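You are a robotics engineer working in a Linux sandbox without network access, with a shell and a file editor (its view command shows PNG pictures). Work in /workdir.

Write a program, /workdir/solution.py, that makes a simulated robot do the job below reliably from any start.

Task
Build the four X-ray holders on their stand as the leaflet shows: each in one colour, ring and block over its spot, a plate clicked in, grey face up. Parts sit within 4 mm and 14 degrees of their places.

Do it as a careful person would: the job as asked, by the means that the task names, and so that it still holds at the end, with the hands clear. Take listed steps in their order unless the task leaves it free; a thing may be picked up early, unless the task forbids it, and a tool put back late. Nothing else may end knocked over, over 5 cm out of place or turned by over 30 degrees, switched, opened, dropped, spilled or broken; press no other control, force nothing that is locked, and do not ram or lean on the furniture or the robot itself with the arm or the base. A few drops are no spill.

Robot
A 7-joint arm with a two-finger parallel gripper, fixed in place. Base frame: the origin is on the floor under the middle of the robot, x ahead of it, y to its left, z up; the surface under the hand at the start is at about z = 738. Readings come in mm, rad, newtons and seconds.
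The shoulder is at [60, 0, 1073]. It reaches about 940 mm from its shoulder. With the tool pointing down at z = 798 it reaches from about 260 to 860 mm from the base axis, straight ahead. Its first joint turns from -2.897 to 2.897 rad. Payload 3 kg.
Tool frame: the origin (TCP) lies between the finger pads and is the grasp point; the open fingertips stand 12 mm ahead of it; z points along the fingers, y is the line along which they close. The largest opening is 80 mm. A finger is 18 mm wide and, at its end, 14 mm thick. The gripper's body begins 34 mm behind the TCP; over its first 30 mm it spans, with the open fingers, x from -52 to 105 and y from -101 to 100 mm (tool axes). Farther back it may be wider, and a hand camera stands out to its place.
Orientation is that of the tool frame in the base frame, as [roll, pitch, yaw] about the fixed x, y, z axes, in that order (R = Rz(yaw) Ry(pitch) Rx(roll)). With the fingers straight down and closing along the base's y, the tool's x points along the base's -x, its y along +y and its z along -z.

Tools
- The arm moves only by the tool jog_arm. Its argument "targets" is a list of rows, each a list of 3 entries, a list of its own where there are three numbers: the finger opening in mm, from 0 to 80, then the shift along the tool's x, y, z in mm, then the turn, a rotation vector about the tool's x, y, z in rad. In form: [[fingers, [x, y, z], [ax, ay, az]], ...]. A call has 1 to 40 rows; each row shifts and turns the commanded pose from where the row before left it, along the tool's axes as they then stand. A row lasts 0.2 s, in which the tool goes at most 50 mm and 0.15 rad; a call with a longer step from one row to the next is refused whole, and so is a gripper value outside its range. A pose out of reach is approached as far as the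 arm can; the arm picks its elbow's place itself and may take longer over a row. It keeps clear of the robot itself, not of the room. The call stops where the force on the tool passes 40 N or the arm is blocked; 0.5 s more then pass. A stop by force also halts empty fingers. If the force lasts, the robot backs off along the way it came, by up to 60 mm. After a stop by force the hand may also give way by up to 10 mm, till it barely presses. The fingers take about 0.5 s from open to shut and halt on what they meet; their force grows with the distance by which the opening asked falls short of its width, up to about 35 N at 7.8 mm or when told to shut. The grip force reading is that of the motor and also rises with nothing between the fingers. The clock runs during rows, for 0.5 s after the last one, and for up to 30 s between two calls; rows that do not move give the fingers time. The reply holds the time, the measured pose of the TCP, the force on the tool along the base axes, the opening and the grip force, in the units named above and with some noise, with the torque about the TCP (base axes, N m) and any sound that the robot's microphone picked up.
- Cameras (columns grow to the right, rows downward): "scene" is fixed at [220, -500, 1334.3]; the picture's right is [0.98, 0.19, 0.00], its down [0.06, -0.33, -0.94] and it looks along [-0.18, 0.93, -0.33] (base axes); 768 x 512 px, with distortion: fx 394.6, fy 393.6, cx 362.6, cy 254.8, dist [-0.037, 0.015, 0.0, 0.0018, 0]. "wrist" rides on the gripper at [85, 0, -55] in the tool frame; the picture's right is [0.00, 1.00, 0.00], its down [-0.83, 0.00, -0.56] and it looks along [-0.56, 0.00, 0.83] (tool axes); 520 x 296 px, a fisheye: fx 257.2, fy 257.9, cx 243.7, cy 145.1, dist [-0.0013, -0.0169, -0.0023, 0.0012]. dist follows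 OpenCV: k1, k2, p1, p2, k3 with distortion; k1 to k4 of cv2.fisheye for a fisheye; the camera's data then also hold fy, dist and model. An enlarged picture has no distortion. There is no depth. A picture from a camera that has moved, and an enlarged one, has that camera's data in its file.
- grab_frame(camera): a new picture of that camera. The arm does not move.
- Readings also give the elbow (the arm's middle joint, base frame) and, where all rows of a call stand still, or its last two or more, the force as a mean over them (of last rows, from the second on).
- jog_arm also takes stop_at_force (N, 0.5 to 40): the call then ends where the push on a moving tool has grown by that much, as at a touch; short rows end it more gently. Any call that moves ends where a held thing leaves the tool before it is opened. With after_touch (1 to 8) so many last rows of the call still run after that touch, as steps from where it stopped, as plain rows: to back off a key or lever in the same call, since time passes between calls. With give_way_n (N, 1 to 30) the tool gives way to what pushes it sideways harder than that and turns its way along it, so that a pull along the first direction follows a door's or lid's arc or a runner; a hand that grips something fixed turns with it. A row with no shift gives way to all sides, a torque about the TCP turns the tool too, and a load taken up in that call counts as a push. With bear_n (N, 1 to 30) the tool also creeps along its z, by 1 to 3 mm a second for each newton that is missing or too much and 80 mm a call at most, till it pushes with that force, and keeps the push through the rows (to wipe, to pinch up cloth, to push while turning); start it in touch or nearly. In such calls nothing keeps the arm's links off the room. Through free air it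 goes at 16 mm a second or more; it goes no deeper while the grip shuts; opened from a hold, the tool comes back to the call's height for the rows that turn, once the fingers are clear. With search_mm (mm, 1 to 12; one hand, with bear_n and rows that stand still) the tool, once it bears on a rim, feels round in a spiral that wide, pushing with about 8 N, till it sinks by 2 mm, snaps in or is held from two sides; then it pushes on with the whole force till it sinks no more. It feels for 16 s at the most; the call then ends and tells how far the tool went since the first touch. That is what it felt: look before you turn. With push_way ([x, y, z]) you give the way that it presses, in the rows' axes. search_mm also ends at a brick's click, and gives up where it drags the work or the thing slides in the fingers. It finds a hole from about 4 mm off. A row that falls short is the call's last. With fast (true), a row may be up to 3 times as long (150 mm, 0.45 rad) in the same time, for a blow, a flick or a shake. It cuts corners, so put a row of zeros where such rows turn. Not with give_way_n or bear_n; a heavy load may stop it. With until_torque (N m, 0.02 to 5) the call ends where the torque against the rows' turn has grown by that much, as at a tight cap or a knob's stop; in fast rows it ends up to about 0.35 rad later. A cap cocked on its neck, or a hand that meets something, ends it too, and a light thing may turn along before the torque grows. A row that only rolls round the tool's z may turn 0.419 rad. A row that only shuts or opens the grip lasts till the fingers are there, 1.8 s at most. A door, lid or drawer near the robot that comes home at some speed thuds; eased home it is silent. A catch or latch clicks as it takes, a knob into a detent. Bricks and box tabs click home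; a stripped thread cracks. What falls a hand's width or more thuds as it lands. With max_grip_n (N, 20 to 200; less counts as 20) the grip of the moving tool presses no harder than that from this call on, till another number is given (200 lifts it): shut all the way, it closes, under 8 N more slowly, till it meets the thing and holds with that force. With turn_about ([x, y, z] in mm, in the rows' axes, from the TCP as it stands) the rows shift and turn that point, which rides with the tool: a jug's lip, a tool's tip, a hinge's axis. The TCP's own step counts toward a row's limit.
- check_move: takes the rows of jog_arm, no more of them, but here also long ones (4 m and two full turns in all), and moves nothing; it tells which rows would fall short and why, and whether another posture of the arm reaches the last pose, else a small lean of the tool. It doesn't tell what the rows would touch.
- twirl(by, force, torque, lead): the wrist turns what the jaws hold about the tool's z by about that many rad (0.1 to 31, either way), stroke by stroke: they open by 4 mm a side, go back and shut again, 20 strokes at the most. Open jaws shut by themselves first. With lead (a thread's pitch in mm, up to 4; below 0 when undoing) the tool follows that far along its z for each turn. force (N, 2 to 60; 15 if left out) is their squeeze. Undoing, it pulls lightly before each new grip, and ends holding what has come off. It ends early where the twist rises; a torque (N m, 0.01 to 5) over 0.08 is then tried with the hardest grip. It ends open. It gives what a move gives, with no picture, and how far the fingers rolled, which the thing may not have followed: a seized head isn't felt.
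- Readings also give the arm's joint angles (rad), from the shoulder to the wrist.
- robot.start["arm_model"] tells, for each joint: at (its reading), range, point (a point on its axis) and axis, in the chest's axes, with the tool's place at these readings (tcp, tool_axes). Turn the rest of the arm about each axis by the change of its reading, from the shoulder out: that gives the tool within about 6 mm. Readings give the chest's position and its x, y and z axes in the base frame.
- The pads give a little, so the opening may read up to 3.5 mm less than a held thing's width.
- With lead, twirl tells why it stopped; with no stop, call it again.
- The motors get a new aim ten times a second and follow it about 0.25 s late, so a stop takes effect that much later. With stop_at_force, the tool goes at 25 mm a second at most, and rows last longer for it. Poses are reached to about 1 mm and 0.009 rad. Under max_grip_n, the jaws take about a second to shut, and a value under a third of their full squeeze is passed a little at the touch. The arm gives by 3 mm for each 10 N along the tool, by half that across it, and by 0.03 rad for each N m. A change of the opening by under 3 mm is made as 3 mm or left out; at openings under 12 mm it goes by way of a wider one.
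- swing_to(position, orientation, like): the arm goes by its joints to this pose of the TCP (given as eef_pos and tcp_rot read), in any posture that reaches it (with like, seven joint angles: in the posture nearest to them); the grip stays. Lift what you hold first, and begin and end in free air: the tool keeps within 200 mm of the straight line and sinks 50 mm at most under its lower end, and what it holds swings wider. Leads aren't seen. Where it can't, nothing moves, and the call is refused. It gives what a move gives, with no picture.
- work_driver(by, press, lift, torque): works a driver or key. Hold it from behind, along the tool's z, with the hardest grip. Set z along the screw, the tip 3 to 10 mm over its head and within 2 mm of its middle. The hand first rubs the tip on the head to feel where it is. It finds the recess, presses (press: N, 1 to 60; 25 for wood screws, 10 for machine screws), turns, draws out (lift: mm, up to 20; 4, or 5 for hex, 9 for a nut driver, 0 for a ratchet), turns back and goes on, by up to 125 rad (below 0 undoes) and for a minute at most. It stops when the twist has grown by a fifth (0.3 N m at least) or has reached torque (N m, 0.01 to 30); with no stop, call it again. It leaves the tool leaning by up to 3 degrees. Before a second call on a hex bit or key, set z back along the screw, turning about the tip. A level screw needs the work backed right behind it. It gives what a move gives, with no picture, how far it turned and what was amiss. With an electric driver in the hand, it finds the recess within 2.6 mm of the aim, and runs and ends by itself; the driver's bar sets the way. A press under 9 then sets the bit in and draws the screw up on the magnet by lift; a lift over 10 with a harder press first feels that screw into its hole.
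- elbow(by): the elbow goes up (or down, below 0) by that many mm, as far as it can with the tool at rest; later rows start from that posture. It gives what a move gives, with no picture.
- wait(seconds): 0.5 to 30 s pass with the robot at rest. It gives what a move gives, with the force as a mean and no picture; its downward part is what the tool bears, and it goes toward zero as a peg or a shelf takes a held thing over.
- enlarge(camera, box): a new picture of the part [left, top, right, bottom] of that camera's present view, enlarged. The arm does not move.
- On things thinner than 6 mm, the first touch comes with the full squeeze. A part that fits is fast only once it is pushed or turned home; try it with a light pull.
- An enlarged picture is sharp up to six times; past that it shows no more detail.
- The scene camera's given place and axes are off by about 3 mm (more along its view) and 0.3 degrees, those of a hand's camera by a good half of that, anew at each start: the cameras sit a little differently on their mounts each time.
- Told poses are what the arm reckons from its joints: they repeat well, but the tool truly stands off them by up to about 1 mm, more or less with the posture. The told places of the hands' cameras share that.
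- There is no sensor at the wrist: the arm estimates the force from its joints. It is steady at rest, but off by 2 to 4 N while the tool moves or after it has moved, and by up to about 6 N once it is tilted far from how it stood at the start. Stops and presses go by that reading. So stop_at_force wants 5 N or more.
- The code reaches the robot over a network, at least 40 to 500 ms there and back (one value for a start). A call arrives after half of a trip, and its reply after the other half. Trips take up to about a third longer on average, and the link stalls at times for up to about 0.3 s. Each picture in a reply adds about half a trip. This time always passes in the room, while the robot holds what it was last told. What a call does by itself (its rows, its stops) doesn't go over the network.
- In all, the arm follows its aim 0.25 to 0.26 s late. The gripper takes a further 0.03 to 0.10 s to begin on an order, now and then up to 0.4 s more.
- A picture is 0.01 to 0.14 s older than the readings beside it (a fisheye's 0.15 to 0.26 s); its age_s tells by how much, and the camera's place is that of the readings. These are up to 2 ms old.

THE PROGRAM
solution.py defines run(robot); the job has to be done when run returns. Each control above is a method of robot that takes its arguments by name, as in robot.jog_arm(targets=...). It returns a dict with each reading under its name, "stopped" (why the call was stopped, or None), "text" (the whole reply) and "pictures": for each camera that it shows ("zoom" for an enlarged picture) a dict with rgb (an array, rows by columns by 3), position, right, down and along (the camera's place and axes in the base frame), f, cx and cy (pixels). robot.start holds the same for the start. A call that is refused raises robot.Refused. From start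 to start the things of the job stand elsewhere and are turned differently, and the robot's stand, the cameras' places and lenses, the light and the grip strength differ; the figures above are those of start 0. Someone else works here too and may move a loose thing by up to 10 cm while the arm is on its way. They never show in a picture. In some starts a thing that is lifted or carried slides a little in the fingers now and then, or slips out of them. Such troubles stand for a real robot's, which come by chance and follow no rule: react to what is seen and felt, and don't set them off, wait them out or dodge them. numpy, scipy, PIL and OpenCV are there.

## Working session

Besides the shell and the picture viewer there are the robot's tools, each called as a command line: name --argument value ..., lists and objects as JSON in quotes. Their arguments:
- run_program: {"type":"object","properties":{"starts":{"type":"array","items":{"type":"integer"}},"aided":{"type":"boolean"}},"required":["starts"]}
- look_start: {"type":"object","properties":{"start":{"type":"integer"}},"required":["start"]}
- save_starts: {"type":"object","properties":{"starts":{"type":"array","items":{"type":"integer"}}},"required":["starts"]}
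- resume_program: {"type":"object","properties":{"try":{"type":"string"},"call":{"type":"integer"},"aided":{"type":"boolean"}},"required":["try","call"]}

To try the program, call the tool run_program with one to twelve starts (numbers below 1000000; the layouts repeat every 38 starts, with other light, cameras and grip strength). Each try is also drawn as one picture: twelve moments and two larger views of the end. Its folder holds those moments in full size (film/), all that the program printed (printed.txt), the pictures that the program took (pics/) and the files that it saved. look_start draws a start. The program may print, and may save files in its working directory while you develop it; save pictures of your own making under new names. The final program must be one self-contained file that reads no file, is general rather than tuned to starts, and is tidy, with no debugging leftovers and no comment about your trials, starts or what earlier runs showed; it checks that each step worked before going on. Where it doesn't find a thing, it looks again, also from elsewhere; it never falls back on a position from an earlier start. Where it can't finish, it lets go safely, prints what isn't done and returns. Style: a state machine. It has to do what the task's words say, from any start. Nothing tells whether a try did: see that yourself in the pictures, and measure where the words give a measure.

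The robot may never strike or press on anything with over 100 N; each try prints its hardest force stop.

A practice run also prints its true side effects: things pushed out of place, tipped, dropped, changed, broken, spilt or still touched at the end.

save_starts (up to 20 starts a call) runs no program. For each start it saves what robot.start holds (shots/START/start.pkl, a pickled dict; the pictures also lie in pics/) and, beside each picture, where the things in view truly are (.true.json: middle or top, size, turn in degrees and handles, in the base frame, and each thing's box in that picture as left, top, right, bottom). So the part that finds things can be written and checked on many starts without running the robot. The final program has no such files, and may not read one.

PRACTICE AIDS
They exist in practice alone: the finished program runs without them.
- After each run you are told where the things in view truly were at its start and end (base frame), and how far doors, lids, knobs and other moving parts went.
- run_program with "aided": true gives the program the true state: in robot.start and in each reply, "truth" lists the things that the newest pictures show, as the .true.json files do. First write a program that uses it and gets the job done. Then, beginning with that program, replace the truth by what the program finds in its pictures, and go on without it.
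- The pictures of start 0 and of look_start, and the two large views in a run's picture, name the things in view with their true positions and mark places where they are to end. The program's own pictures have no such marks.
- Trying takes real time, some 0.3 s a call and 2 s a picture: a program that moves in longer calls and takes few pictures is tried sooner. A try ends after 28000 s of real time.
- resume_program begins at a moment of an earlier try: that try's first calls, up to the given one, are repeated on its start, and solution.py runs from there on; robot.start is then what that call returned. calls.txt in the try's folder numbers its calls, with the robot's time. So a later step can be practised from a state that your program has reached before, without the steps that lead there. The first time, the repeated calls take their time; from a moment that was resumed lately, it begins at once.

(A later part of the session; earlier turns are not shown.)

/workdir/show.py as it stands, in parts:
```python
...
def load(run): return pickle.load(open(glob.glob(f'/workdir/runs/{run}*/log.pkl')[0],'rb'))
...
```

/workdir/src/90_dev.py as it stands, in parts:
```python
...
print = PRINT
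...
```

```bash
cd /workdir && pkill -f mc.py; awk '/^CARRY the purple holder.s plate/{f=1} /^LOCATE/{f=0} f' runs/028_start19/detail.txt | cut -c1-150; grep -A7 "^ALIGN the green holder's ring" runs/028_start14/detail.txt | cut -c1-190 | head -8; cat > tmp/d4.py <<'E'
from show import *
import collections
S=collections.defaultdict(list)
for run in sys.argv[1:]:
    for i,e in enumerate(load(run)['log']):
        first={}
        for k,c,T,sh,n in e['fits']: first.setdefault(k,[]).append((sh,n))
        for k,v in first.items():
            if e['state'] in('ALIGN','VERIFY','INSPECT','GRASP'): S[e['state'],e['part'].split()[-1] if e['state']!='INSPECT' else '',k].append((round(float(v[0][0]),2),v[0][1],run[-2:],i))
for k,v in sorted(S.items()): v.sort(); print(k,len(v),'med',v[len(v)//2][0],' '.join('%.2f/n%d@%s:%d'%x for x in (v[:4] if k[0] in('ALIGN','GRASP') else v[:8:2])))
E
./py tmp/d4.py 025_start{6,7,8,9} 028_start1{3,4,5,6,7,8,9}
```

```text
CARRY the purple holder's plate calls 677-680 t1060 cpu 0.1
ALIGN the purple holder's plate calls 680-687 t1066 cpu 0.2
    fit light plate pics [150] x1 share 1.00 n154 [ 38.79 -38.31 176.23] r[ 2.  -0.1  0. ]
    fit purple block pics [150] x1 share 0.97 n149 [ 38.68  -0.56 116.53] r[ 2.4 -0.1  0. ]
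    fit light plate pics [151] x1 share 1.00 n154 [ 38.68 -37.41 163.03] r[ 2.5 -0.1  0. ]
    fit purple block pics [151] x1 share 1.00 n90 [ 38.66  -0.49 116.51] r[ 2.4 -0.1  0. ]
    held vs grasp [-0.39 -0.6  -0.39] r[-0.6  0.1 -0.1] seat [ 38.62 -37.9  149.58] r[ 2.4 -0.1  0. ] now [ 38.73 -38.28 156.43] r[ 2.4 -0.1  0.1]
    TRUTH [ 38.7 -38.  155.5] tilt 2 mine [ 38.7 -38.3 156.4]
    #688 jog_arm t1068.1 at [ 39.2 -37.5 156.9] F[0.7 0.2 5.6] w32.1  
    #689 jog_arm t1069.2 at [ 39.2 -37.5 157.6] F[ 1.  -1.9  9.5] w32.1  
    #690 jog_arm t1070.4 at [ 39.3 -37.1 157.6] F[ 1.  -3.  13.2] w32.1  
    #691 jog_arm t1071.5 at [ 39.3 -36.8 154.1] F[ 1.  -3.1 12. ] w32.1  ['heard: snap']
    #692 jog_arm t1072.4 at [ 39.4 -37.5 155. ] F[ 1.1 -0.7  2.1] w32.1  
    #693 jog_arm t1073.7 at [ 39.5 -37.9 154.1] F[ 1.1  1.  -0.2] w42.0  
    #694 jog_arm t1074.8 at [ 39.4 -37.5 184.1] F[ 0.3  0.3 -2. ] w42.0  
INSERT the purple holder's plate calls 687-694 t1075 cpu 0.0
VERIFY the purple holder's plate calls 694-700 t1083 cpu 0.8
    fit purple arm pics [152, 153] x7 share 0.84 n103 [38.92  0.16 13.14] r[ 0.7 -0.8  0. ]
    fit purple ring pics [152, 153] x1 share 0.91 n414 [37.96 -0.27 66.04] r[ 2.2 -0.7 -0.3]
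    fit purple block pics [152, 153] x1 share 0.98 n227 [ 37.55  -1.07 115.94] r[ 1.4 -1.1 -2.4]
    fit light plate pics [152, 153] x1 share 1.00 n308 [ 35.31 -38.01 150.03] r[ 2.  -1.2 -2.6]
    TRUTH [ 35.9 -38.1 148.5] tilt 2 mine [ 35.3 -38.  150. ]
INSPECT the green holder's plate calls 700-730 t1133 cpu 3.5
    fit teal arm pics [154, 155] x7 share 0.81 n105 [-116.98    0.48   13.42] r[ 0.9 -0.4  0. ]
    fit teal ring pics [154, 155] x1 share 0.92 n414 [-117.59   -0.08   66.25] r[ 2.6 -0.7 -0.2]
    fit teal block pics [154, 155] x1 share 0.96 n241 [-117.8    -0.99  116.2 ] r[ 2.  -0.   0.1]
    fit light plate pics [154, 155] x1 share 1.00 n308 [-117.7   -38.15  149.88] r[2.3 0.  0.2]
    fit orange arm pics [156, 157] x7 share 0.84 n116 [-41.16   3.    27.29] r[2.8 1.  0. ]
    fit orange arm pics [158, 159] x7 share 0.92 n77 [-37.72   0.42  13.88] r[ 0.8 -1.4  0. ]
    fit orange ring pics [158, 159] x1 share 0.96 n360 [-39.23  -0.04  66.52] r[ 3.  -1.  -0.5]
    fit orange block pics [158, 159] x1 share 0.93 n286 [-39.99  -0.9  116.55] r[ 2.5 -1.2  0. ]
    fit light plate pics [158, 159] x1 share 1.00 n308 [-40.68 -38.06 149.71] r[ 2.3 -0.9 -0. ]
    fit purple arm pics [160, 161] x7 share 0.90 n102 [39.13  0.31 13.12] r[ 0.7 -0.7  0. ]
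    fit purple ring pics [160, 161] x1 share 0.91 n414 [38.13 -0.11 66.13] r[ 2.2 -0.7 -0.3]
    fit purple block pics [160, 161] x1 share 0.97 n226 [ 37.71  -0.9  115.95] r[ 1.4 -1.1 -2.4]
    fit light plate pics [160, 161] x1 share 1.00 n308 [ 35.48 -37.86 150.11] r[ 2.  -1.2 -2.6]
    fit green arm pics [162, 163] x1 share 0.82 n106 [116.83  -0.16  13.98] r[ 0.1 -0.1  0. ]
    fit green ring pics [162, 163] x1 share 0.92 n415 [116.56   0.01  66.4 ] r[ 2.7  0.  -0.3]
    fit green block pics [162, 163] x1 share 0.95 n237 [116.62  -0.7  116.66] r[ 2.3  0.1 -0.2]
    fit light plate pics [162, 163] x1 share 1.00 n308 [116.65 -37.92 149.86] r[ 2.4  0.1 -0. ]
PARK the green holder's plate calls 730-731 t1135 cpu 0.0
!! All four holders are built.
frame [603.371, 552.2298, 756.4565, -0.0, 0.0, -0.8207] mount [0.0184, -0.297, -0.1259, 0.0005, 0.001, 0.0003]
ALIGN the green holder's ring calls 309-310 t475 cpu 0.1
    fit green ring pics [74] x2 share 0.92 n191 [116.78   5.46 154.21] r[21.8 -0.2  0.6]
    held vs grasp [ 0.06  6.32 -7.07] r[21.7 -0.1  0.1] seat [116.59  -0.21  67.08] r[ 0.2 -0.3 -0. ] now [116.66   5.46 154.02] r[21.8 -0.1  0.5]
    TRUTH [117.4 -26.9 151. ] tilt 25 mine [116.9 -26.2 151.1]
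LAY_DOWN the green holder's ring calls 310-324 t495 cpu 0.7
    fit green ring pics [75] x1 share 0.88 n194 [116.77   5.43 154.46] r[22.6 -0.1  0.7]
    fit green arm pics [76, 77] x1 share 0.93 n312 [117.03  -0.03  14.08] r[ 0.1 -0.1 -0. ]
LOCATE the green holder's ring calls 324-330 t504 cpu 0.3
('ALIGN', 'arm', 'arm') 87 med 0.97 0.44/n178@19:53 0.88/n169@t6:42 0.89/n174@t6:35 0.89/n180@t7:49
('ALIGN', 'arm', 'socket') 87 med 1.0 0.83/n60@t6:43 0.83/n65@t6:42 0.83/n65@t9:28 0.83/n65@t9:42
('ALIGN', 'block', 'arm') 88 med 0.56 0.00/n0@13:99 0.00/n0@13:100 0.37/n52@t8:126 0.38/n56@16:104
('ALIGN', 'block', 'block') 88 med 0.98 0.88/n227@19:120 0.88/n231@14:106 0.89/n227@19:121 0.89/n232@14:107
('ALIGN', 'plate', 'block') 88 med 0.98 0.45/n86@t6:149 0.82/n155@t6:148 0.94/n87@t9:154 0.94/n88@t9:147
('ALIGN', 'plate', 'plate') 88 med 1.0 1.00/n154@13:120 1.00/n154@13:121 1.00/n154@13:127 1.00/n154@13:128
('ALIGN', 'ring', 'arm') 88 med 0.86 0.48/n84@19:85 0.49/n76@13:71 0.54/n121@t7:57 0.58/n82@19:59
('ALIGN', 'ring', 'ring') 89 med 0.93 0.64/n203@14:74 0.70/n182@17:70 0.71/n182@17:71 0.77/n187@t7:86
('GRASP', 'arm', 'arm') 44 med 0.97 0.84/n174@t8:34 0.84/n174@t8:41 0.85/n174@t7:34 0.87/n174@t6:48
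('GRASP', 'block', 'block') 55 med 0.99 0.62/n246@19:112 0.66/n254@t9:124 0.67/n246@t6:110 0.67/n254@t9:110
('GRASP', 'plate', 'plate') 44 med 1.0 1.00/n154@13:119 1.00/n154@13:126 1.00/n154@13:133 1.00/n154@13:140
('GRASP', 'ring', 'ring') 68 med 0.98 0.00/n212@t9:62 0.02/n203@t7:62 0.75/n211@t9:89 0.80/n217@t9:55
('INSPECT', '', 'arm') 90 med 0.82 0.44/n105@16:153 0.45/n106@t6:159 0.53/n106@16:155 0.62/n104@19:160
('INSPECT', '', 'block') 88 med 0.95 0.71/n236@t6:163 0.79/n243@t6:165 0.83/n238@t7:158 0.84/n233@t9:163
('INSPECT', '', 'plate') 88 med 1.0 0.99/n308@t7:158 0.99/n308@t9:163 1.00/n308@13:145 1.00/n308@13:147
('INSPECT', '', 'ring') 88 med 0.92 0.88/n412@17:147 0.89/n411@t9:167 0.89/n413@16:159 0.89/n415@t6:165
('VERIFY', 'arm', 'arm') 88 med 0.92 0.69/n311@19:48 0.74/n312@t6:44 0.78/n311@19:54 0.79/n311@19:41
('VERIFY', 'block', 'arm') 94 med 0.83 0.42/n105@t6:113 0.44/n105@t8:127 0.59/n105@17:111 0.60/n107@t6:127
('VERIFY', 'block', 'block') 88 med 0.98 0.88/n474@19:108 0.92/n408@t9:106 0.93/n403@t6:106 0.95/n403@t6:120
('VERIFY', 'block', 'ring') 88 med 0.94 0.88/n416@t9:106 0.90/n410@17:111 0.90/n413@16:123 0.90/n413@t8:112
('VERIFY', 'plate', 'arm') 94 med 0.83 0.48/n106@t6:143 0.53/n106@16:130 0.54/n104@14:147 0.56/n107@t8:141
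('VERIFY', 'plate', 'block') 90 med 0.96 0.69/n246@t9:159 0.74/n238@t6:150 0.86/n265@19:131 0.87/n232@16:137
('VERIFY', 'plate', 'plate') 90 med 1.0 1.00/n308@13:122 1.00/n308@13:129 1.00/n308@13:136 1.00/n308@13:143
('VERIFY', 'plate', 'ring') 90 med 0.93 0.86/n414@t7:152 0.86/n415@t9:159 0.87/n416@t9:148 0.88/n416@t6:157
('VERIFY', 'ring', 'arm') 88 med 0.87 0.66/n193@19:61 0.68/n192@t6:84 0.73/n192@19:72 0.77/n193@t8:65
('VERIFY', 'ring', 'ring') 88 med 0.96 0.92/n414@t9:85 0.93/n414@t9:92 0.93/n415@t6:73 0.93/n417@17:83
```

```bash
cd /workdir && ls && wc -l src/* && cat src/00_head.py src/10_geom.py src/20_model.py
```

```text
build.py
chain.py
dbgfind.py
dev.py
dev2.py
drops.py
ed.py
endcheck.py
evfind.py
evsurvey.py
mc.py
mk.sh
mont.py
pics
py
runs
seefind.py
shots
show.py
showlog.py
solution.py
src
src_v15
src_v23
st.sh
start0
tmp
truth.py
    17 src/00_head.py
   178 src/10_geom.py
   235 src/20_model.py
   153 src/30_vision.py
   306 src/32_fit.py
   183 src/40_arm.py
   247 src/50_plan.py
   385 src/60_job.py
   117 src/90_dev.py
    18 src/e1.py
    40 src/e2.py
    12 src/e3.py
    36 src/e4.py
    19 src/e4h.py
     4 src/e5.py
    22 src/xkin.py
    67 src/xlib.py
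  2039 total
"""Builds the four X-ray holders on their stand: arms, then rings, then blocks, then plates.

The hand camera finds each part by fitting its outline. Once the stand is found, all poses are in
the mat's frame: origin on the mat under the middle of the socket row, x along that row to the
right, y away from the robot, z up. Lengths are in mm.
"""

import enum
import functools
import itertools
from collections import namedtuple

import cv2
import numpy as np
from scipy.spatial import ConvexHull, cKDTree
from scipy.spatial.transform import Rotation

# ---------------------------------------------------------------- geometry

X, Y, Z = np.eye(3)
rad = np.radians
norm = np.linalg.norm


def unit(v):
    return v / (norm(v, axis=-1, keepdims=True) + 1e-12)


def shift(x=0.0, y=0.0, z=0.0):
    """Poses are 4 x 4 matrices, in mm."""
    T = np.eye(4)
    T[:3, 3] = x, y, z
    return T


def turn(vector):
    T = np.eye(4)
    T[:3, :3] = cv2.Rodrigues(np.array(vector, float))[0]
    return T


def inv(T):
    return np.linalg.inv(T)


def place(T, points):
    return np.asarray(points, float) @ T[:3, :3].T + T[:3, 3]


def rotvec(T):
    return Rotation.from_matrix(T[:3, :3]).as_rotvec()


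def nudge(step):
    """The pose of a shift (first three numbers) and a turn (last three)."""
    return shift(*step[:3]) @ turn(step[3:6])


def twist(T):
    return np.r_[T[:3, 3], rotvec(T)]


def about(point, T):
    """The motion T, taken about a point."""
    return shift(*point) @ T @ shift(*-np.asarray(point, float))


def apart(A, B, point=(0, 0, 0)):
    """How far two poses differ: mm at a point of the body, and degrees."""
    return norm(place(A, point) - place(B, point)), np.degrees(norm(rotvec(inv(A) @ B)))


def angle(a, b):
    """Degrees between unit vectors."""
    return np.degrees(np.arccos(np.clip(np.sum(a * b, -1), -1, 1)))


def between(A, B, s):
    return A @ nudge(twist(inv(A) @ B) * s)


def tip_onto(a, b):
    """The shortest turn that takes direction a to direction b."""
    axis = np.cross(a, b)
    if norm(axis) < 1e-9:
        axis = np.cross(a, X if abs(a[0]) < 0.9 else Y) * 1e-10
    return turn(axis / norm(axis) * np.arctan2(norm(axis), np.dot(a, b)))


def box(x0, x1, y0, y1, z0, z1):
    return np.array([(x, y, z) for x in (x0, x1) for y in (y0, y1) for z in (z0, z1)], float)


def lathe(profile, sides=24, at=(0, 0)):
    """The corners of a body turned about z; the profile lists (radius, z)."""
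    a = (np.arange(sides) + 0.5) * 2 * np.pi / sides
    return np.vstack([np.c_[at[0] + r * np.cos(a), at[1] + r * np.sin(a), z + 0 * a] for r, z in profile])


def slab(half_x, half_y, corner, z0, z1):
    """The corners of a flat box with rounded corners."""
    points = lathe([(corner, z0), (corner, z1)], 20)
    return points + np.sign(points) * [half_x - corner, half_y - corner, 0]


def hoop(inner, outer, height, centre_y, sides=36):
    points = lathe([(inner, 0), (outer, 0), (inner, height), (outer, height)], sides, (0, centre_y))
    points = points.reshape(4, sides, 3)
    return [np.vstack([points[:, k - 1], points[:, k]]) for k in range(sides)]


def skin(pieces, step):
    """Points on the faces of convex pieces, about a step apart."""
    points = list(pieces)
    for piece in pieces:
        for a, b, c in piece[ConvexHull(piece).simplices]:
            s, t = np.meshgrid(*(np.linspace(0, 1, int(1.5 * norm(e - a) / step) + 2) for e in (b, c)))
            inside = s + t <= 1
            points.append(a + np.outer(s[inside], b - a) + np.outer(t[inside], c - a))
    points = np.vstack(points)
    return points[np.unique((points / step).round(), axis=0, return_index=True)[1]]


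def sphere(count):
    """Directions spread evenly all round."""
    z = (np.arange(count) + 0.5) / count * 2 - 1
    a = np.arange(count) * np.pi * (3 - 5 ** 0.5)
    return np.c_[np.sqrt(1 - z * z) * np.cos(a), np.sqrt(1 - z * z) * np.sin(a), z]


class Shape:
    """A rigid body made of convex pieces, with points sampled along its edges."""

    def __init__(self, pieces, step=1.5, per_edge=1):
        self.pieces = pieces
        self.corners = np.vstack(pieces)
        self.middle = (self.corners.min(0) + self.corners.max(0)) / 2
        self.radius = norm(self.corners - self.middle, axis=1).max()
        planes, ends, shares, faces, first = [], [], [], [], 0
        for piece in pieces:
            hull = ConvexHull(piece)
            planes.append(np.unique(hull.equations.round(5), axis=0))
            for i, neighbours in enumerate(hull.neighbors):
                for k, j in enumerate(neighbours):
                    normals = hull.equations[[i, j], :3]
                    if j < i or normals[0] @ normals[1] > 0.9999:
                        continue
                    a, b = np.delete(hull.simplices[i], k)
                    count = max(per_edge, round(norm(piece[a] - piece[b]) / step))
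                    ends += [(first + a, first + b)] * count
                    shares += list((np.arange(count) + 0.5) / count)
                    faces += [normals] * count
            first += len(piece)
        self.planes = np.vstack(planes)
        self.starts = np.cumsum([0] + [len(p) for p in planes[:-1]])
        self.ends, self.shares, self.faces = np.array(ends), np.array(shares)[:, None], np.array(faces)
        a, b = self.corners[self.ends.T]
        self.points, self.tangents = a + (b - a) * self.shares, unit(b - a)

    def hit(self, eye, points):
        """Where the rays from the eye first meet the body: 1 is at the points, inf is nowhere."""
        slope = (points - eye) @ self.planes[:, :3].T + 1e-12
        at = -(self.planes[:, :3] @ eye + self.planes[:, 3]) / slope
        enter = np.maximum.reduceat(np.where(slope < 0, at, 0), self.starts, axis=1)
        leave = np.minimum.reduceat(np.where(slope > 0, at, np.inf), self.starts, axis=1)
        return np.where(enter < leave, enter, np.inf).min(1)

    def distance(self, points):
        """A lower bound of the points' distances from the body; below 0 inside it."""
        over = points @ self.planes[:, :3].T + self.planes[:, 3]
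        return np.maximum.reduceat(over, self.starts, axis=1).min(1)

    def outline(self, eye, margin=0.6):
        """The points of the outline as seen from the eye, and their outward directions."""
        sight = unit(self.points - eye)
        facing = np.einsum("nkj,nj->nk", self.faces, sight)
        on = facing[:, 0] * facing[:, 1] < 0
        points, out = self.points[on], unit(np.cross(self.tangents[on], sight[on]))
        out *= np.sign(np.einsum("nkj,nj->n", self.faces[on], out))[:, None]
        free = np.isinf(self.hit(eye, points + 0.03 * out))
        points, out = points[free], out[free]
        free = np.isinf(self.hit(eye, points + margin * out))
        return points[free], out[free]


def hidden(bodies, eye, points):
    """Which points the bodies, each a shape and its pose, hide from the eye."""
    behind, sight = np.zeros(len(points), bool), unit(points - eye)
    for shape, pose in bodies:
        near = norm(np.cross(sight, place(pose, shape.middle) - eye), axis=1) < shape.radius
        if near.any():
            behind[near] |= shape.hit(place(inv(pose), eye), place(inv(pose), points[near])) < 1
    return behind


# ---------------------------------------------------------------- the hand, the mat and the parts

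def prism(profile, half_width):
    """The corners of a body drawn along y; the profile lists (x, z)."""
    return np.array([(x, y, z) for x, z in profile for y in (-half_width, half_width)], float)


PAD_MIDDLE = 5.0
PAD_SPOTS = [(0, 6.5, 0), (0, 3, 2), (0, 9, 6), (0, 10.5, 14), (-7, 10, 18), (7, 10, 18), (-8, 11, 24), (8, 11, 24)]
FINGER = Shape([box(-9, 9, 0, 14.5, -6, 12),
                np.vstack([box(-9.5, 9.5, 8, 15, -7, -6), box(-11, 11, 12, 26, -34, -22)])], step=5)
PALM = Shape([prism([(-19, -34), (19, -34), (-22, -42), (22, -42), (-32, -115), (32, -115)], 103),
              box(-52, -28, -17, 17, -82, -46),
              prism([(78, -65), (97, -51), (111, -72), (92, -85)], 14),
              prism([(28, -90), (32, -101), (83, -66), (88, -77)], 6),
              box(-45, 45, -90, 45, -165, -108),
              lathe([(55, -270), (55, -160)], 8)], step=20)

BENCH_Z, STAND_Z, SOCKET_Z, ARM_TOP_Z = -10.0, 14.0, 49.7, 139.0
COLLAR = 47.4 * Z
SOCKETS_X = (-117.0, -39.0, 39.0, 117.0)
SPOT_Y, SPOT_RADIUS = -41.0, 25.0
SOCKET = box(-7.9, 7.9, -7.9, 7.9, STAND_Z, SOCKET_Z)
SPOT = lathe([(SPOT_RADIUS, STAND_Z - 0.05), (SPOT_RADIUS, STAND_Z)], 48, (0, SPOT_Y))
STATIONS = [Shape([SOCKET + x * X, SPOT + x * X], step=2.5) for x in SOCKETS_X]
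ARM_CUPS = [np.array([x, y, 0.0]) for y in (-208, -133) for x in (-115, -50)]
PLATE_RESTS = [np.array([x, y, 0.0]) for y in (-213, -133) for x in (40, 115)]
PEGS = [np.array([x, -118, 0.0]) for x in (-285, -205, 205, 285)]
FIXTURES = Shape([box(-8, 8, -8, 8, 0, 22.5) + at for at in ARM_CUPS]
                 + [box(-10, 10, -15, 15, 0, 8.8) + at for at in PLATE_RESTS]
                 + [box(-2, 2, -2, 2, 0, 28) + at for at in PEGS], step=20)
LEAFLET_ZONE = np.vstack([box(-205, 250, 62, 64, -10, -9), box(-205, 250, 208, 240, 262, 263)])
TUB_ZONE = box(-590, -238, 56, 200, -10, 95)
FIXED_POINTS = np.vstack([skin(FIXTURES.pieces, 3), skin([LEAFLET_ZONE, TUB_ZONE], 12)])
WALL_X = 570.0


def ground(points, margin=0.0):
    """The height of the bench, mat or stand under the points."""
    x, y = np.abs(points[..., 0]) - margin, points[..., 1]
    on_mat = (x < 337.5) & (np.abs(y + 113.5) - margin < 158.5)
    on_stand = (x < 155) & (np.abs(y + 28.5) - margin < 46)
    return np.where(on_stand, STAND_Z, np.where(on_mat, 0.0, BENCH_Z))


Grip = namedtuple("Grip", "point closing width cost leans", defaults=[None])
Grasp = namedtuple("Grasp", "tool width cost final")
Fallen = namedtuple("Fallen", "tilt looks twins")


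class Kind:
    """One kind of part.

    pieces, weight_at, folds: its convex pieces, its centre of gravity and its symmetry about z.
    looks: the shapes seen in pictures, each with its colour (None for the holder's own).
    fallen: beyond how many degrees of tilt it has other looks, those looks, and the poses that then look alike.
    stores: the fixed places that are made to hold it.
    seat, play: its place over the socket's foot, and how loosely it sits there.
    slack: how far a guess of its pose may be off, along and about its axes.
    lead, release, funnel: how high over the seat it enters and is let go, and how far off it may enter.
    grips: where the pads can hold it. Those to mount it by list the least, best and most degrees
        by which the hand may lean toward the robot.
    push: the tool's pose and opening for pressing it home with the fingertips.
    bottoms, back: it is easiest to take with these directions down (the best first) and away from the robot.
    """

    def __init__(self, name, pieces, looks, seat, play, fallen=Fallen(180, [], []), stores=(),
                 slack=(6, 6, 6, 0.3, 0.3, 0.3), weight_at=(0, 0, 0), folds=1, lead=0, release=0, funnel=1.5,
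                 grips=(), push=None, bottoms=(-Z,), back=Y):
        self.name, self.looks, self.fallen, self.stores = name, looks, fallen, [shift(*at) for at in stores]
        self.seat, self.play, self.slack, self.weight_at = shift(*seat), play, slack, weight_at
        self.lead, self.release, self.funnel = lead, release, funnel
        self.grips, self.push, self.bottoms, self.back = grips, push, bottoms, back
        self.solid = Shape(pieces, step=6)
        self.fine, self.coarse = skin(pieces, 1.4), skin(pieces, 3)
        self.symmetries = [turn(Z * 2 * np.pi * k / folds) for k in range(folds)]
        self.downs, self.landings, self.margins, self.rests = find_rests(self.solid.corners - weight_at)

    def has_fallen(self, pose):
        return angle(pose[:3, 2], Z) > self.fallen.tilt

    def grasps(self):
        """The tool poses, in the part's axes, at which the pads hold it and nothing else touches it."""
        grasps = []
        for grip, side, (x, z, cost) in itertools.product(self.grips, (1, -1), PAD_SPOTS):
            axes, top = shift(*grip.point), Y if grip.closing[2] else Z
            axes[:3, :3] = np.c_[side * np.cross(grip.closing, top), -side * grip.closing, -top]
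            for lean in range(-180, 180, 6 if grip.leans else 12):
                tool = axes @ turn(-Y * rad(lean)) @ shift(-x, 0, -z)
                points = place(inv(tool), self.coarse)
                if all(finger_room(points, grip.width + gap) > 0.7 for gap in (2, 14)) and PALM.distance(points).min() > 4:
                    final = bool(grip.leans) and side == 1 and grip.leans[0] <= lean <= grip.leans[2]
                    off = 0.3 * abs(lean - grip.leans[1]) if final else 0
                    grasps.append(Grasp(tool, grip.width, grip.cost + cost + off, final))
        return grasps


def find_rests(corners):
    """How a body settles: directions that may point down, where each ends, by what margin in degrees, and the usual ends."""
    hull = ConvexHull(corners)
    corners, planes = corners[hull.vertices], np.unique(hull.equations.round(5), axis=0)
    feet = -planes[:, :3] * planes[:, 3:]
    faces = unit(feet[(feet @ planes[:, :3].T + planes[:, 3]).max(1) < 1e-3])
    rolled = downs = np.vstack([sphere(1500), faces])
    for _ in range(500):
        foot = corners[(rolled @ corners.T).argmax(1)]
        rolled = unit(rolled - 0.001 * foot)
    ends = (rolled @ faces.T).argmax(1)
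    margins = np.degrees(np.arccos(np.where(faces[ends] @ faces[ends].T < 0.7, downs @ downs.T, -1).max(1)))
    usual, counts = np.unique(ends[:1500], return_counts=True)
    return downs, faces[ends], margins, list(faces[usual[counts > 50]])


def finger_room(points, opening):
    """The distance of points (in tool axes) from the fingers."""
    return FINGER.distance(np.c_[points[:, 0], np.abs(points[:, 1]) - opening / 2, points[:, 2]]).min(initial=99)


def socket_kind():
    return Kind("socket", [SOCKET, SPOT], [(Shape([SOCKET, SPOT]), None)], seat=(0, 0, 0),
                play=(1.5, 1.5, 0.2, 0.001, 0.001, 0.005), weight_at=(0, 0, 20))


def fingertips_at(point, lean=0):
    """The tool's pose with its fingertips on a point, or their near edge if it leans toward the robot."""
    return shift(*point) @ turn(Z * np.pi / 2) @ turn(Y * rad(180 - lean)) @ shift(-9 if lean else 0, 0, -12)


def arm_kind():
    collar = lathe([(4.3, 40.9), (5.7, 41.5), (6.35, 43), (6.35, 51.8), (5.7, 53.3), (4.3, 53.9)])
    shaft = np.vstack([box(-1.9, 1.9, -1.9, 1.9, 0, 123), box(-1, 1, -1, 1, 124, 125)])
    looks = [(Shape([collar], step=0.7, per_edge=2), None), (Shape([shaft], step=2.5, per_edge=6), "metal")]
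    grips = [Grip((0, 0, z), X, 4, (109 - z) / 4, (-20, 18, 96)) for z in (109, 94, 80, 68)]
    grips.append(Grip((0, 0, 47.5), X, 13, 5))
    return Kind("arm", [collar, shaft], looks, seat=(0, 0, STAND_Z), play=(0.5, 0.5, 0.3, 0.012, 0.012, 0.002),
                fallen=Fallen(20, [looks[0], (looks[1][0], "lit metal")], [about(COLLAR, turn(Y * np.pi))]),
                stores=ARM_CUPS + [(x, 0, STAND_Z) for x in SOCKETS_X],
                slack=(3, 3, 3, 0.12, 0.12, 0.002), weight_at=(0, 0, 60), folds=4, lead=SOCKET_Z - STAND_Z,
                funnel=3, grips=grips, push=(fingertips_at((4, 0, 125)), 0), bottoms=[Y], back=-Z)


def ring_kind():
    pieces = hoop(26.15, 31.05, 6, -36) + [box(-5.9, 5.9, -6, 6, 0, 18)]
    grips = [Grip((0, 1.5, 13.5), X, 12, 0, (-12, 15, 36)), Grip((0, 3.5, 9), X, 12, 4), Grip((0, 0, 13.5), Y, 12, 2)]
    for a in rad(np.arange(-240, 61, 30)):
        way = np.array([np.cos(a), np.sin(a), 0])
        grips.append(Grip(27.8 * way + [0, -36, 3], way, 6.5, 1))
    looks = [(Shape(pieces, step=2), None)]
    return Kind("ring", pieces, looks, seat=(0, 0, 67), play=(1, 1, 1, 0.05, 0.05, 0.1),
                fallen=Fallen(90, looks, [about((0, -36, 3), turn(Y * np.pi))]),
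                weight_at=(0, -25, 4.7), lead=ARM_TOP_Z - 67, release=27, grips=grips,
                push=(fingertips_at((0, 1, 18), 42), 6))


def block_kind():
    low, top = 30.35, 33.0
    pieces = [box(-10.95, 10.95, -5.9, 5.9, 0, top), box(-10.95, 10.95, -12.5, -5, low, top),
              box(-15, 15, -22.9, -11.5, low, top), box(-15, 15, -60.5, -49.1, low, top)]
    for s in (-1, 1):
        pieces.append(box(10 * s, 15 * s, -50, -22, low, top))
        pieces.append(np.array([(x, -36 + s * y, top + z) for x in (-9.05, 9.05)
                                for y, z in ((24.5, 0), (24.5, 4.8), (23.2, 4.8), (21.9, 2.8), (21.9, 0))]))
        for y in (-51.5, -20.5):
            pieces.append(box(14 * s, 19.45 * s, y - 2.4, y + 2.4, low, top))
            pieces.append(box(17.1 * s, 19.45 * s, y - 2.4, y + 2.4, top, top + 3))
    grips = [Grip((0, 1, 21), X, 22, 0, (-30, 6, 24)), Grip((0, 0, 7), X, 22, 2), Grip((0, -36, 31.7), X, 30, 6)]
    for s in (-1, 1):
        grips += [Grip((5 * s, 0, 7), Y, 12, 2), Grip((5 * s, 0, 16), Y, 12, 2),
                  Grip((5 * s, 0, top / 2), Z, top, 2), Grip((12.5 * s, -36, 31.7), Z, top - low, 8)]
    return Kind("block", pieces, [(Shape(pieces), None)], seat=(0, 0, 116.8), play=(1, 1, 0.3, 0.03, 0.03, 0.05),
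                weight_at=(0, -10.5, 21), lead=ARM_TOP_Z - 116.8, grips=grips, push=(fingertips_at((0, 0, top)), 0),
                bottoms=[unit(np.array([0, -0.49, -0.87])), Y])


def plate_kind():
    sleeve = slab(16.5, 21.5, 5, -1.5, 1.5)
    looks = [(Shape([slab(12.1, 17.1, 3.2, 1.5, 1.55)], step=0.7), "light")]
    grips = [Grip((0, 0, 0), X, 33, 0, (-6, 0, 24)), Grip((0, -12, 0), X, 33, 2), Grip((0, 12, 0), X, 33, 2),
             Grip((0, 0, 0), Y, 43, 3)]
    return Kind("plate", [sleeve], looks, seat=(0, -36, 151.4), play=(2, 2, 2, 0.1, 0.1, 0.1),
                fallen=Fallen(90, [(Shape([sleeve], step=0.7), "dark")], []),
                stores=[rest + 10.4 * Z for rest in PLATE_RESTS], slack=(6, 6, 6, 0.1, 0.1, 0.3), folds=2, lead=5,
                funnel=0.7, grips=grips, push=(fingertips_at((0, 0, 1.5)), 0))


STATION = socket_kind()
ARM, RING, BLOCK, PLATE = STEPS = arm_kind(), ring_kind(), block_kind(), plate_kind()


class Part:
    """A part of the set, the part that it is mounted on, and what is known of it now."""

    def __init__(self, kind, colour, base=None, pose=None):
        self.kind, self.colour, self.base, self.pose = kind, colour, base, pose
        self.done = base is None
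        self.latched = kind is not PLATE
        self.tries = self.misses = self.presses = 0
        self.shoved_from = []

    def __str__(self):
        return f"the {self.colour} holder's {self.kind.name}"

    def looks(self, pose):
        looks = self.kind.fallen.looks if self.kind.has_fallen(pose) else self.kind.looks
        return [(shape, own or self.colour) for shape, own in looks]

    def seat(self):
        return self.base.pose @ inv(self.base.kind.seat) @ self.kind.seat

    def middle(self):
        return place(self.pose, self.kind.solid.middle)

    def is_stored(self, pose):
        """Whether a pose is in or just over a place that is made to hold it."""
        offsets = [(pose - store)[:3, 3] for store in self.kind.stores + ([self.seat()] if self.base.done else [])]
        return pose[2, 2] > 0.99 and any(norm(off[:2]) < 4 and -4 < off[2] < self.kind.lead for off in offsets)

    def is_in_line(self):
        """Whether it stands in or straight over its seat, turned the right way."""
        off, degrees = inv(self.seat()) @ self.pose, min(apart(self.seat(), self.pose @ s)[1] for s in self.kind.symmetries)
        return norm(off[:2, 3]) < 2.2 and off[2, 3] < self.kind.lead and degrees < 9

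    def is_home(self):
        return self.is_in_line() and abs(self.pose[2, 3] - self.seat()[2, 3]) < (1.4 if self.kind is PLATE else 2.2)


def holder(colour, pose):
    """The socket at that pose and the four parts that are built up on it."""
    socket = Part(STATION, colour, pose=pose)
    arm = Part(ARM, colour, socket)
    block = Part(BLOCK, colour, arm)
    return [socket, arm, Part(RING, colour, arm), block, Part(PLATE, colour, block)]
```

```bash
cd /workdir && cat src/60_job.py
```

```text
# ---------------------------------------------------------------- the job

State = enum.Enum("State", "FIND_STAND CALIBRATE SURVEY SEARCH CHOOSE LOCATE PLAN SHOVE GRASP LAY_DOWN CARRY ALIGN "
                           "INSERT VERIFY PRESS RECOVER INSPECT PARK DONE")
MOST_TRIES, MOST_SETBACKS = 20, 80
LIGHT_PUSH, FIRM_PUSH = 10, 29
IN_HAND = (1.2, 0.5, 8, 0.015, 0.15, 0.03)
PROBES = [(0, 0), (0, 0), (0, 1), (0, -1), (1, 0), (-1, 0)]
SURVEY_VIEWS = [(-250, -120, 0), (250, -120, 0), (0, -150, 0)]
SEARCH_VIEWS = [(0, -20, 0), (-150, -200, 0), (200, -200, 0), (0, -20, 70), (0, -20, -70), (330, 40, 0), (420, -200, 0),
                (-400, -150, 0), (-200, 40, 0)]


class Job:
    """The state machine. Each state is a method that returns the next state or raises Setback."""

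    def __init__(self, robot):
        self.hand = Hand(robot)
        self.parts, self.grasps = [], []
        self.part = self.pick = self.held = None
        self.setbacks = self.probes = 0

    def run(self):
        state = State.FIND_STAND
        while state is not State.DONE:
            try:
                state = getattr(self, state.name.lower())()
            except Setback as setback:
                print(f"{state.name}, {self.part or 'the stand'}: {setback}")
                self.setbacks += 1
                state = State.DONE if state in (State.RECOVER, State.PARK) else State.RECOVER
        missing = [str(part) for part in self.parts if not part.done] if self.parts else ["all, as no stand was found"]
        print("Not done: " + "; ".join(missing) if missing else "All four holders are built.")

    # ---- looking

    def room(self, *without):
        return Room(self.hand, [part for part in self.parts if part.pose is not None and part not in without])

    def holder_of(self, part):
        """The part, and what is already mounted of its holder."""
        return [other for other in self.parts if other.colour == part.colour and (other.done or other is part)]

    def mask(self, pictures, *without):
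        """Notes what may hide things in the pictures: the hand, and all known parts but those given."""
        for picture in pictures:
            picture.hiders = picture.hand + self.room(*without).bodies
        return pictures

    def photo(self, points, *without):
        return self.mask([self.hand.photo(points)], *without)[0]

    def look(self, point, size, swerve, slope, distance, *without):
        """A picture of what lies within size of a point, taken from swerve degrees beside the robot's side."""
        outward, room = self.hand.outward(point), self.room()
        heading = np.degrees(np.arctan2(outward[1], outward[0])) + swerve
        room.travel(room.viewpoint(point, heading, slope, distance, self.room(*without).bodies), 80)
        return self.photo(point + size * sphere(30), *without)

    def overview(self, x, y, swerve):
        return self.look(np.array([x, y, 30.0]), 200, swerve, 22, 380)

    def missing(self):
        return [part for kind in STEPS for part in self.parts
                if part.kind is kind and part.pose is None and part.tries < MOST_TRIES]

    def find(self, part, pictures, depth, enough):
        """The best fit of a loose part that lies where it can: at most by depth inside other things."""
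        room, known = self.room(part), [] if part.pose is None else [fit_loose(pictures, part, part.pose)]
        return best_of((found for found in itertools.chain(known, finds(pictures, part)) if found.share > POSSIBLE and (
            part.is_stored(found.pose) or room.admits(part.kind, found.pose, depth))), enough)

    def measure(self, part, swerve):
        """Finds a loose part at or near its known place, from several sides; tells whether it is there."""
        kind = part.kind
        for _ in range(2):
            middle, views = part.middle(), [(-25, 28), (25, 28)]
            if kind is ARM:
                views = views + [(0, 0)] if kind.has_fallen(part.pose) else [(-25, 48), (25, 48)]
            pictures = [self.look(middle, kind.solid.radius + 22, swerve + side, slope, 220, part) for side, slope in views]
            found = self.find(part, pictures[::-1], 3, 0.9)
            part.pose = self.room(part).settled(kind, found.pose) if found.share > LIKELY else None
            if part.pose is None or norm(part.middle() - middle) < 25:
                break
        return part.pose is not None

    def take_note(self, pictures, swerve):
        """Finds the missing parts that the pictures show; those that are not plainly in store get a closer look."""
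        unsure = []
        for part in self.missing():
            found = self.find(part, self.mask(pictures), 8, 0.8)
            part.pose = found.pose
            if found.pose is not None and (found.share < 0.75 or not part.is_stored(found.pose)):
                unsure.append(part)
        for part in sorted(unsure, key=lambda part: part.middle()[0]):
            self.measure(part, swerve)

    def measure_held(self, *also):
        """Measures how the part lies in the fingers, where it may have slid or swung; returns the picture if it shows."""
        hand, part = self.hand, self.part
        self.check_hold()
        corners = place(hand.pose @ self.held, part.kind.solid.corners)
        picture = self.photo(np.vstack([corners + 8 * way for way in sphere(12)] + [corners - 20 * Z, *also]), part)
        pads = picture.tool @ shift(z=PAD_MIDDLE)
        plumb = pads @ turn(Y * np.arctan2(pads[2, 0], pads[2, 2]))
        slips = sorted(itertools.product(range(-72, 73, 6), range(0, 25, 6)), key=lambda slip: abs(slip[0]) + slip[1])
        poses = [up(pads @ turn(Y * rad(swing)) @ shift(z=-PAD_MIDDLE) @ self.held, -slide) for swing, slide in slips]
        found = best_of((fit([picture], part.looks(pose), pose, IN_HAND, WIDE[1:] + (0.5,), plumb) for pose in poses), SURE)
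        if found.share < LIKELY:
            return None
        self.held = inv(picture.tool) @ found.pose
        return picture

    def measure_holder(self, part):
        """Looks at the part's holder from two sides and notes which of its parts sit in their seats."""
        socket, *mounted = self.holder_of(part)
        for sides, slope in (((-30, 30), 52), ((55, -55), 40)):
            point = place(socket.pose, [0, -15, 95])
            pictures = [self.look(point, 75, side, slope, 205, socket, *mounted) for side in sides]
            for other in mounted:
                other.pose = other.seat() if other.base.pose is not None else None
            for other in mounted:
                other.done = other.base.done and self.is_seated(other, self.mask(pictures, other))
            if all(other.done for other in mounted):
                break

    @staticmethod
    def is_seated(part, pictures):
        found = fit_seated(pictures, part)
        if found.share < 0.75:
            higher = [fit_loose(pictures, part, up(part.seat(), height)) for height in np.arange(0, part.kind.lead + 5, 7)]
            found = max([found] + higher, key=merit)
        part.pose = found.pose if found.share > LIKELY else None
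        return part.pose is not None and part.is_home()

    def is_holding(self):
        return self.hand.width > 0.6

    def check_hold(self):
        if not (self.is_holding() and -3 < self.hand.width - self.pick.grasp.width < 2):
            raise Setback("it does not lie in the fingers as it should")

    def let_go(self, way):
        """Opens the fingers a little and draws them off by that shift."""
        hand = self.hand
        if self.held is not None:
            self.part.pose, self.held = hand.pose @ self.held, None
        hand.grip(min(hand.width + 10, 80))
        hand.move(shift(*way) @ hand.aim, 100)

    # ---- the states

    def find_stand(self):
        hand, self.parts = self.hand, []
        hand.work_in(np.eye(4))
        picture = hand.photo()
        coloured = np.argwhere(sum(picture.likeness(colour) for colour in ("teal", "purple", "green")) > 0.6)
        toward = np.median(picture.at_height(coloured[:, ::-1], SURFACE_Z), 0) if len(coloured) > 50 else hand.pose[:3, 3]
        for swerve in rad([0, -25, 25, -50, 50, -75, 75]):
            pose = turn(Z * (np.arctan2(toward[1], toward[0]) + swerve)) @ shift(520, 0, SURFACE_Z + 310) @ POINTING_DOWN
            hand.swing(pose, hand.reaches(pose)[0][0])
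            guess = guess_stand(hand.photo(), SURFACE_Z + 25)
            if guess:
                hand.work_in(guess[0])
                self.parts = [part for x, colour in zip(SOCKETS_X, guess[1]) for part in holder(colour, shift(x))]
                return State.CALIBRATE
        return State.DONE

    def calibrate(self):
        """Measures the stand from three sides, and with it the camera's true place on the hand."""
        hand, sockets = self.hand, [part for part in self.parts if part.kind is STATION]
        looks = [(shape, socket.colour) for shape, socket in zip(STATIONS, sockets)]
        pictures = []
        for swerve, slope, distance in ((0, 35, 380), (-65, 40, 380), (0, 20, 300), (65, 40, 380)):
            pictures.append(self.look(np.array([0, -30, 30.0]), 155, swerve, slope, distance, *sockets))
        rough = fit(pictures[:1], looks, np.eye(4), (20, 20, 20, 0.001, 0.001, 0.1), (20, 14, 10) + WIDE, np.eye(4))
        found, mount = fit_mount(pictures, looks, rough.pose)
        if found.share < 0.5:
            raise Setback("it is not where it seemed to be")
        hand.mount = mount
        hand.work_in(hand.frame @ found.pose)
        return State.SURVEY

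    def survey(self):
        """Notes where all loose parts lie, so that the hand keeps clear of them. Any of them may have moved."""
        pictures = [self.overview(*view) for view in SURVEY_VIEWS]
        for part in self.parts:
            if not part.done and part.pose is not None:
                found = fit_again(self.mask(pictures, part), part, part.pose)
                part.pose = None if found.share < LIKELY and found.length > 40 else part.pose
        self.take_note(pictures, 0)
        return State.SEARCH if self.missing() else State.CHOOSE

    def search(self):
        """Looks from other places for the parts that are still missing."""
        for x, y, swerve in SEARCH_VIEWS:
            swerve += (0, 20, -20)[self.setbacks % 3]
            self.take_note([self.overview(x, y, swerve + side) for side in (-25, 25)], swerve)
            if not self.missing():
                return State.CHOOSE
        for self.part in self.missing():
            self.part.tries += 7
        raise Setback("it is nowhere to be seen")

    def choose(self):
        """The next part in the leaflet's order. A lost one comes first; one that gave trouble waits its turn."""
        for kind in STEPS:
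            ready = [part for before, part in zip(self.parts, self.parts[1:]) if part.kind is kind and before.done
                     and not part.done and self.holder_of(part)[-1] is part and part.tries < MOST_TRIES]
            if ready:
                self.part = min(ready, key=lambda part: (-1, 0) if part.pose is None else (part.tries // 6, part.middle()[1]))
                self.part.tries += 1
                return State.LOCATE
        return State.INSPECT

    def locate(self):
        part = self.part
        if part.pose is None or not self.measure(part, (0, 0, 45, -45)[part.tries % 4]):
            return State.SURVEY
        return State.VERIFY if part.is_in_line() and (part.is_home() or part.presses < 2) else State.PLAN

    def plan(self):
        """Chooses a grip that can mount the part, or else one that can lay it down better."""
        part, kind, room = self.part, self.part.kind, self.room(self.part)
        if part.misses >= 3:
            return State.SHOVE
        self.grasps = self.room(*self.holder_of(part)).mounting(part, [grasp for grasp in kind.grasps if grasp.final])
        for margin in (1.2, 0.3):
            picks = list(itertools.islice(room.picks(kind, part.pose, self.grasps, margin), 12))
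            if picks:
                self.pick = min(picks, key=lambda pick: pick.cost)
                return State.GRASP
            for self.pick in itertools.islice(room.picks(kind, part.pose, [grasp for grasp, _ in tumbles(kind)], margin), 16):
                if room.lay_down_pose(kind, self.pick.grasp, self.grasps) is not None:
                    return State.GRASP
        return State.SHOVE

    def shove(self):
        """Pushes a part that can't be gripped where it lies gently into the open."""
        hand, part = self.hand, self.part
        part.misses = 0
        part.shoved_from.append(place(part.pose, part.kind.weight_at))
        stroke = self.room(part).shove(part.kind, part.pose, part.shoved_from)
        if not stroke:
            part.tries += 2
            raise Setback("there is no room to grip it or to push it free")
        way_in, first, last, way_out = stroke
        self.room().travel(shift(*way_in) @ first, 0)
        hand.approach(first)
        hand.move(up(last, hand.aim[2, 3] - first[2, 3]), 20, rest=1, stop_at_force=7)
        hand.go(shift(*way_out) @ between(hand.aim, first, 0.1), 60)
        return State.CHOOSE

    def grasp(self):
        hand, part, pick = self.hand, self.part, self.pick
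        part.misses += 1
        self.room().travel(shift(*pick.way_in) @ pick.pose @ pick.grasp.tool, pick.opening)
        found = fit_again([self.photo(part.middle() + (part.kind.solid.radius + 5) * sphere(30), part)], part, pick.pose)
        if found.share < LIKELY or apart(found.pose, pick.pose, pick.grasp.tool[:3, 3])[0] > 3:
            raise Setback("it has moved")
        hand.approach(found.pose @ pick.grasp.tool)
        hand.grip(0, max_grip_n=20 if part.kind is PLATE else 200)
        self.check_hold()
        self.held, part.misses, part.presses = inv(hand.pose) @ found.pose, 0, 0
        hand.go(shift(*pick.way_out) @ hand.aim, 50)
        return State.CARRY if pick.grasp.final else State.LAY_DOWN

    def lay_down(self):
        part, room = self.part, self.room(self.part)
        self.measure_held()
        pose = room.lay_down_pose(part.kind, self.pick.grasp._replace(tool=inv(self.held)), self.grasps)
        if pose is None:
            raise Setback("there is no room to lay it down")
        room.travel(up(pose @ inv(self.held), 25), 0, place(self.held, part.kind.coarse))
        self.check_hold()
        if self.hand.sink(20, 6, 25):
            self.hand.sink(4.5, 6, 6)
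        self.let_go(-STANDOFF * self.hand.aim[:3, 2])
        if self.pick.grasp.final and part.kind is not ARM:
            self.measure_holder(part.base)
        return State.CHOOSE

    def carry(self):
        part = self.part
        self.check_hold()
        self.room(part).travel(up(part.seat() @ inv(self.held), part.kind.lead + 22), 0, place(self.held, part.kind.coarse))
        self.probes = 0
        return State.ALIGN

    def align(self):
        """Brings the part right over its seat, by the way in which it is seen to lie in the fingers."""
        hand, part, kind = self.hand, self.part, self.part.kind
        for _ in range(5):
            picture = self.measure_held(place(up(part.seat(), kind.lead - 15), kind.solid.corners * 1.3))
            grasp = self.pick.grasp._replace(tool=inv(self.held))
            if picture is None or not self.room(*self.holder_of(part)).mounting(part, [grasp]):
                break
            part.pose = hand.pose @ self.held
            base = fit_again(self.mask([picture], part.base), part.base, part.base.pose)
            if base.share < 0.35 and base.length > 30:
                break
            part.base.pose = base.pose if base.share > SURE else part.base.pose
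            over = shift(*np.multiply(PROBES[self.probes], kind.funnel), kind.lead + 8) @ part.seat() @ inv(self.held)
            length, degrees = apart(hand.pose, over)
            if length < 3 and degrees < 1.5:
                hand.creep(up(over, -6), self.held[:3, 3])
                return State.INSERT
            hand.go(over, 60, rest=2)
        return State.LAY_DOWN

    def insert(self):
        """Lowers the part into its seat; where it catches, it is aligned anew and tried a little aside."""
        hand, part, kind = self.hand, self.part, self.part.kind
        start, end = hand.aim, up(part.seat() @ inv(self.held), kind.release)[2, 3]
        idle, hand.clicked = hand.push, False

        def is_home():
            return hand.clicked or hand.pose[2, 3] < end - 2 if kind is PLATE else hand.pose[2, 3] < end + 2

        hand.sink(hand.pose[2, 3] - end + 1.5, 7, 20)
        entered = kind is PLATE or hand.pose[2, 3] < start[2, 3] - 6
        if is_home() or hand.bear_down(idle + (FIRM_PUSH if entered else LIGHT_PUSH), is_home):
            part.latched |= hand.clicked
            self.let_go(30 * Z)
            return State.VERIFY
        hand.go(up(start, 8), 50)
        self.probes += 1
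        return State.ALIGN if self.probes < len(PROBES) else State.LAY_DOWN

    def verify(self):
        part = self.part
        self.measure_holder(part)
        part.done &= part.latched
        if not part.done and part.base.done and part.pose is not None and part.is_in_line() and part.presses < 2:
            return State.PRESS
        return State.CHOOSE

    def press(self):
        """Presses a part that stands proud of its seat home with the fingertips."""
        hand, part = self.hand, self.part
        tool, opening = part.kind.push
        part.presses += 1
        end = part.seat() @ tool
        height = part.pose[2, 3] - part.seat()[2, 3] + 8
        self.room().travel(up(end, part.kind.lead + 20), opening)
        idle, hand.clicked = hand.push, False
        hand.sink(part.kind.lead + 20 - height, 7, 25)
        hand.sink(height, 7, 15)
        hand.bear_down(idle + FIRM_PUSH + 2.5 * part.presses,
                       lambda: hand.clicked or part.kind is not PLATE and hand.pose[2, 3] < end[2, 3] + 1)
        hand.go(up(end, part.kind.lead + 20), 100)
        part.latched |= hand.clicked or part.presses > 1
        return State.VERIFY

    def recover(self):
        """Frees the hand after a setback. A part that it still holds is laid down, not dropped."""
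        hand, part, going_on = self.hand, self.part, self.setbacks < MOST_SETBACKS
        if self.held is not None and not self.is_holding():
            part.pose = self.held = None
        elif self.held is not None and going_on and part.tries < MOST_TRIES + 2:
            part.tries += 1
            hand.move(up(hand.aim, 30), 100)
            return State.LAY_DOWN
        elif self.held is not None:
            hand.sink(hand.pose[2, 3] - BENCH_Z, 6, 25)
        self.let_go(-30 * hand.aim[:3, 2])
        if not going_on:
            return State.PARK
        return State.FIND_STAND if hand.mount is MOUNT else State.CHOOSE

    def inspect(self):
        """A last look at each holder, as later work may have disturbed it."""
        done = [part for part in self.parts if part.done]
        for self.part in done:
            if self.part.kind is ARM:
                self.measure_holder(self.part)
        return State.PARK if all(part.done for part in done) else State.CHOOSE

    def park(self):
        self.hand.move(up(self.hand.aim, max(0, 280 - self.hand.aim[2, 3])))
        return State.DONE


def run(robot):
    Job(robot).run()
```

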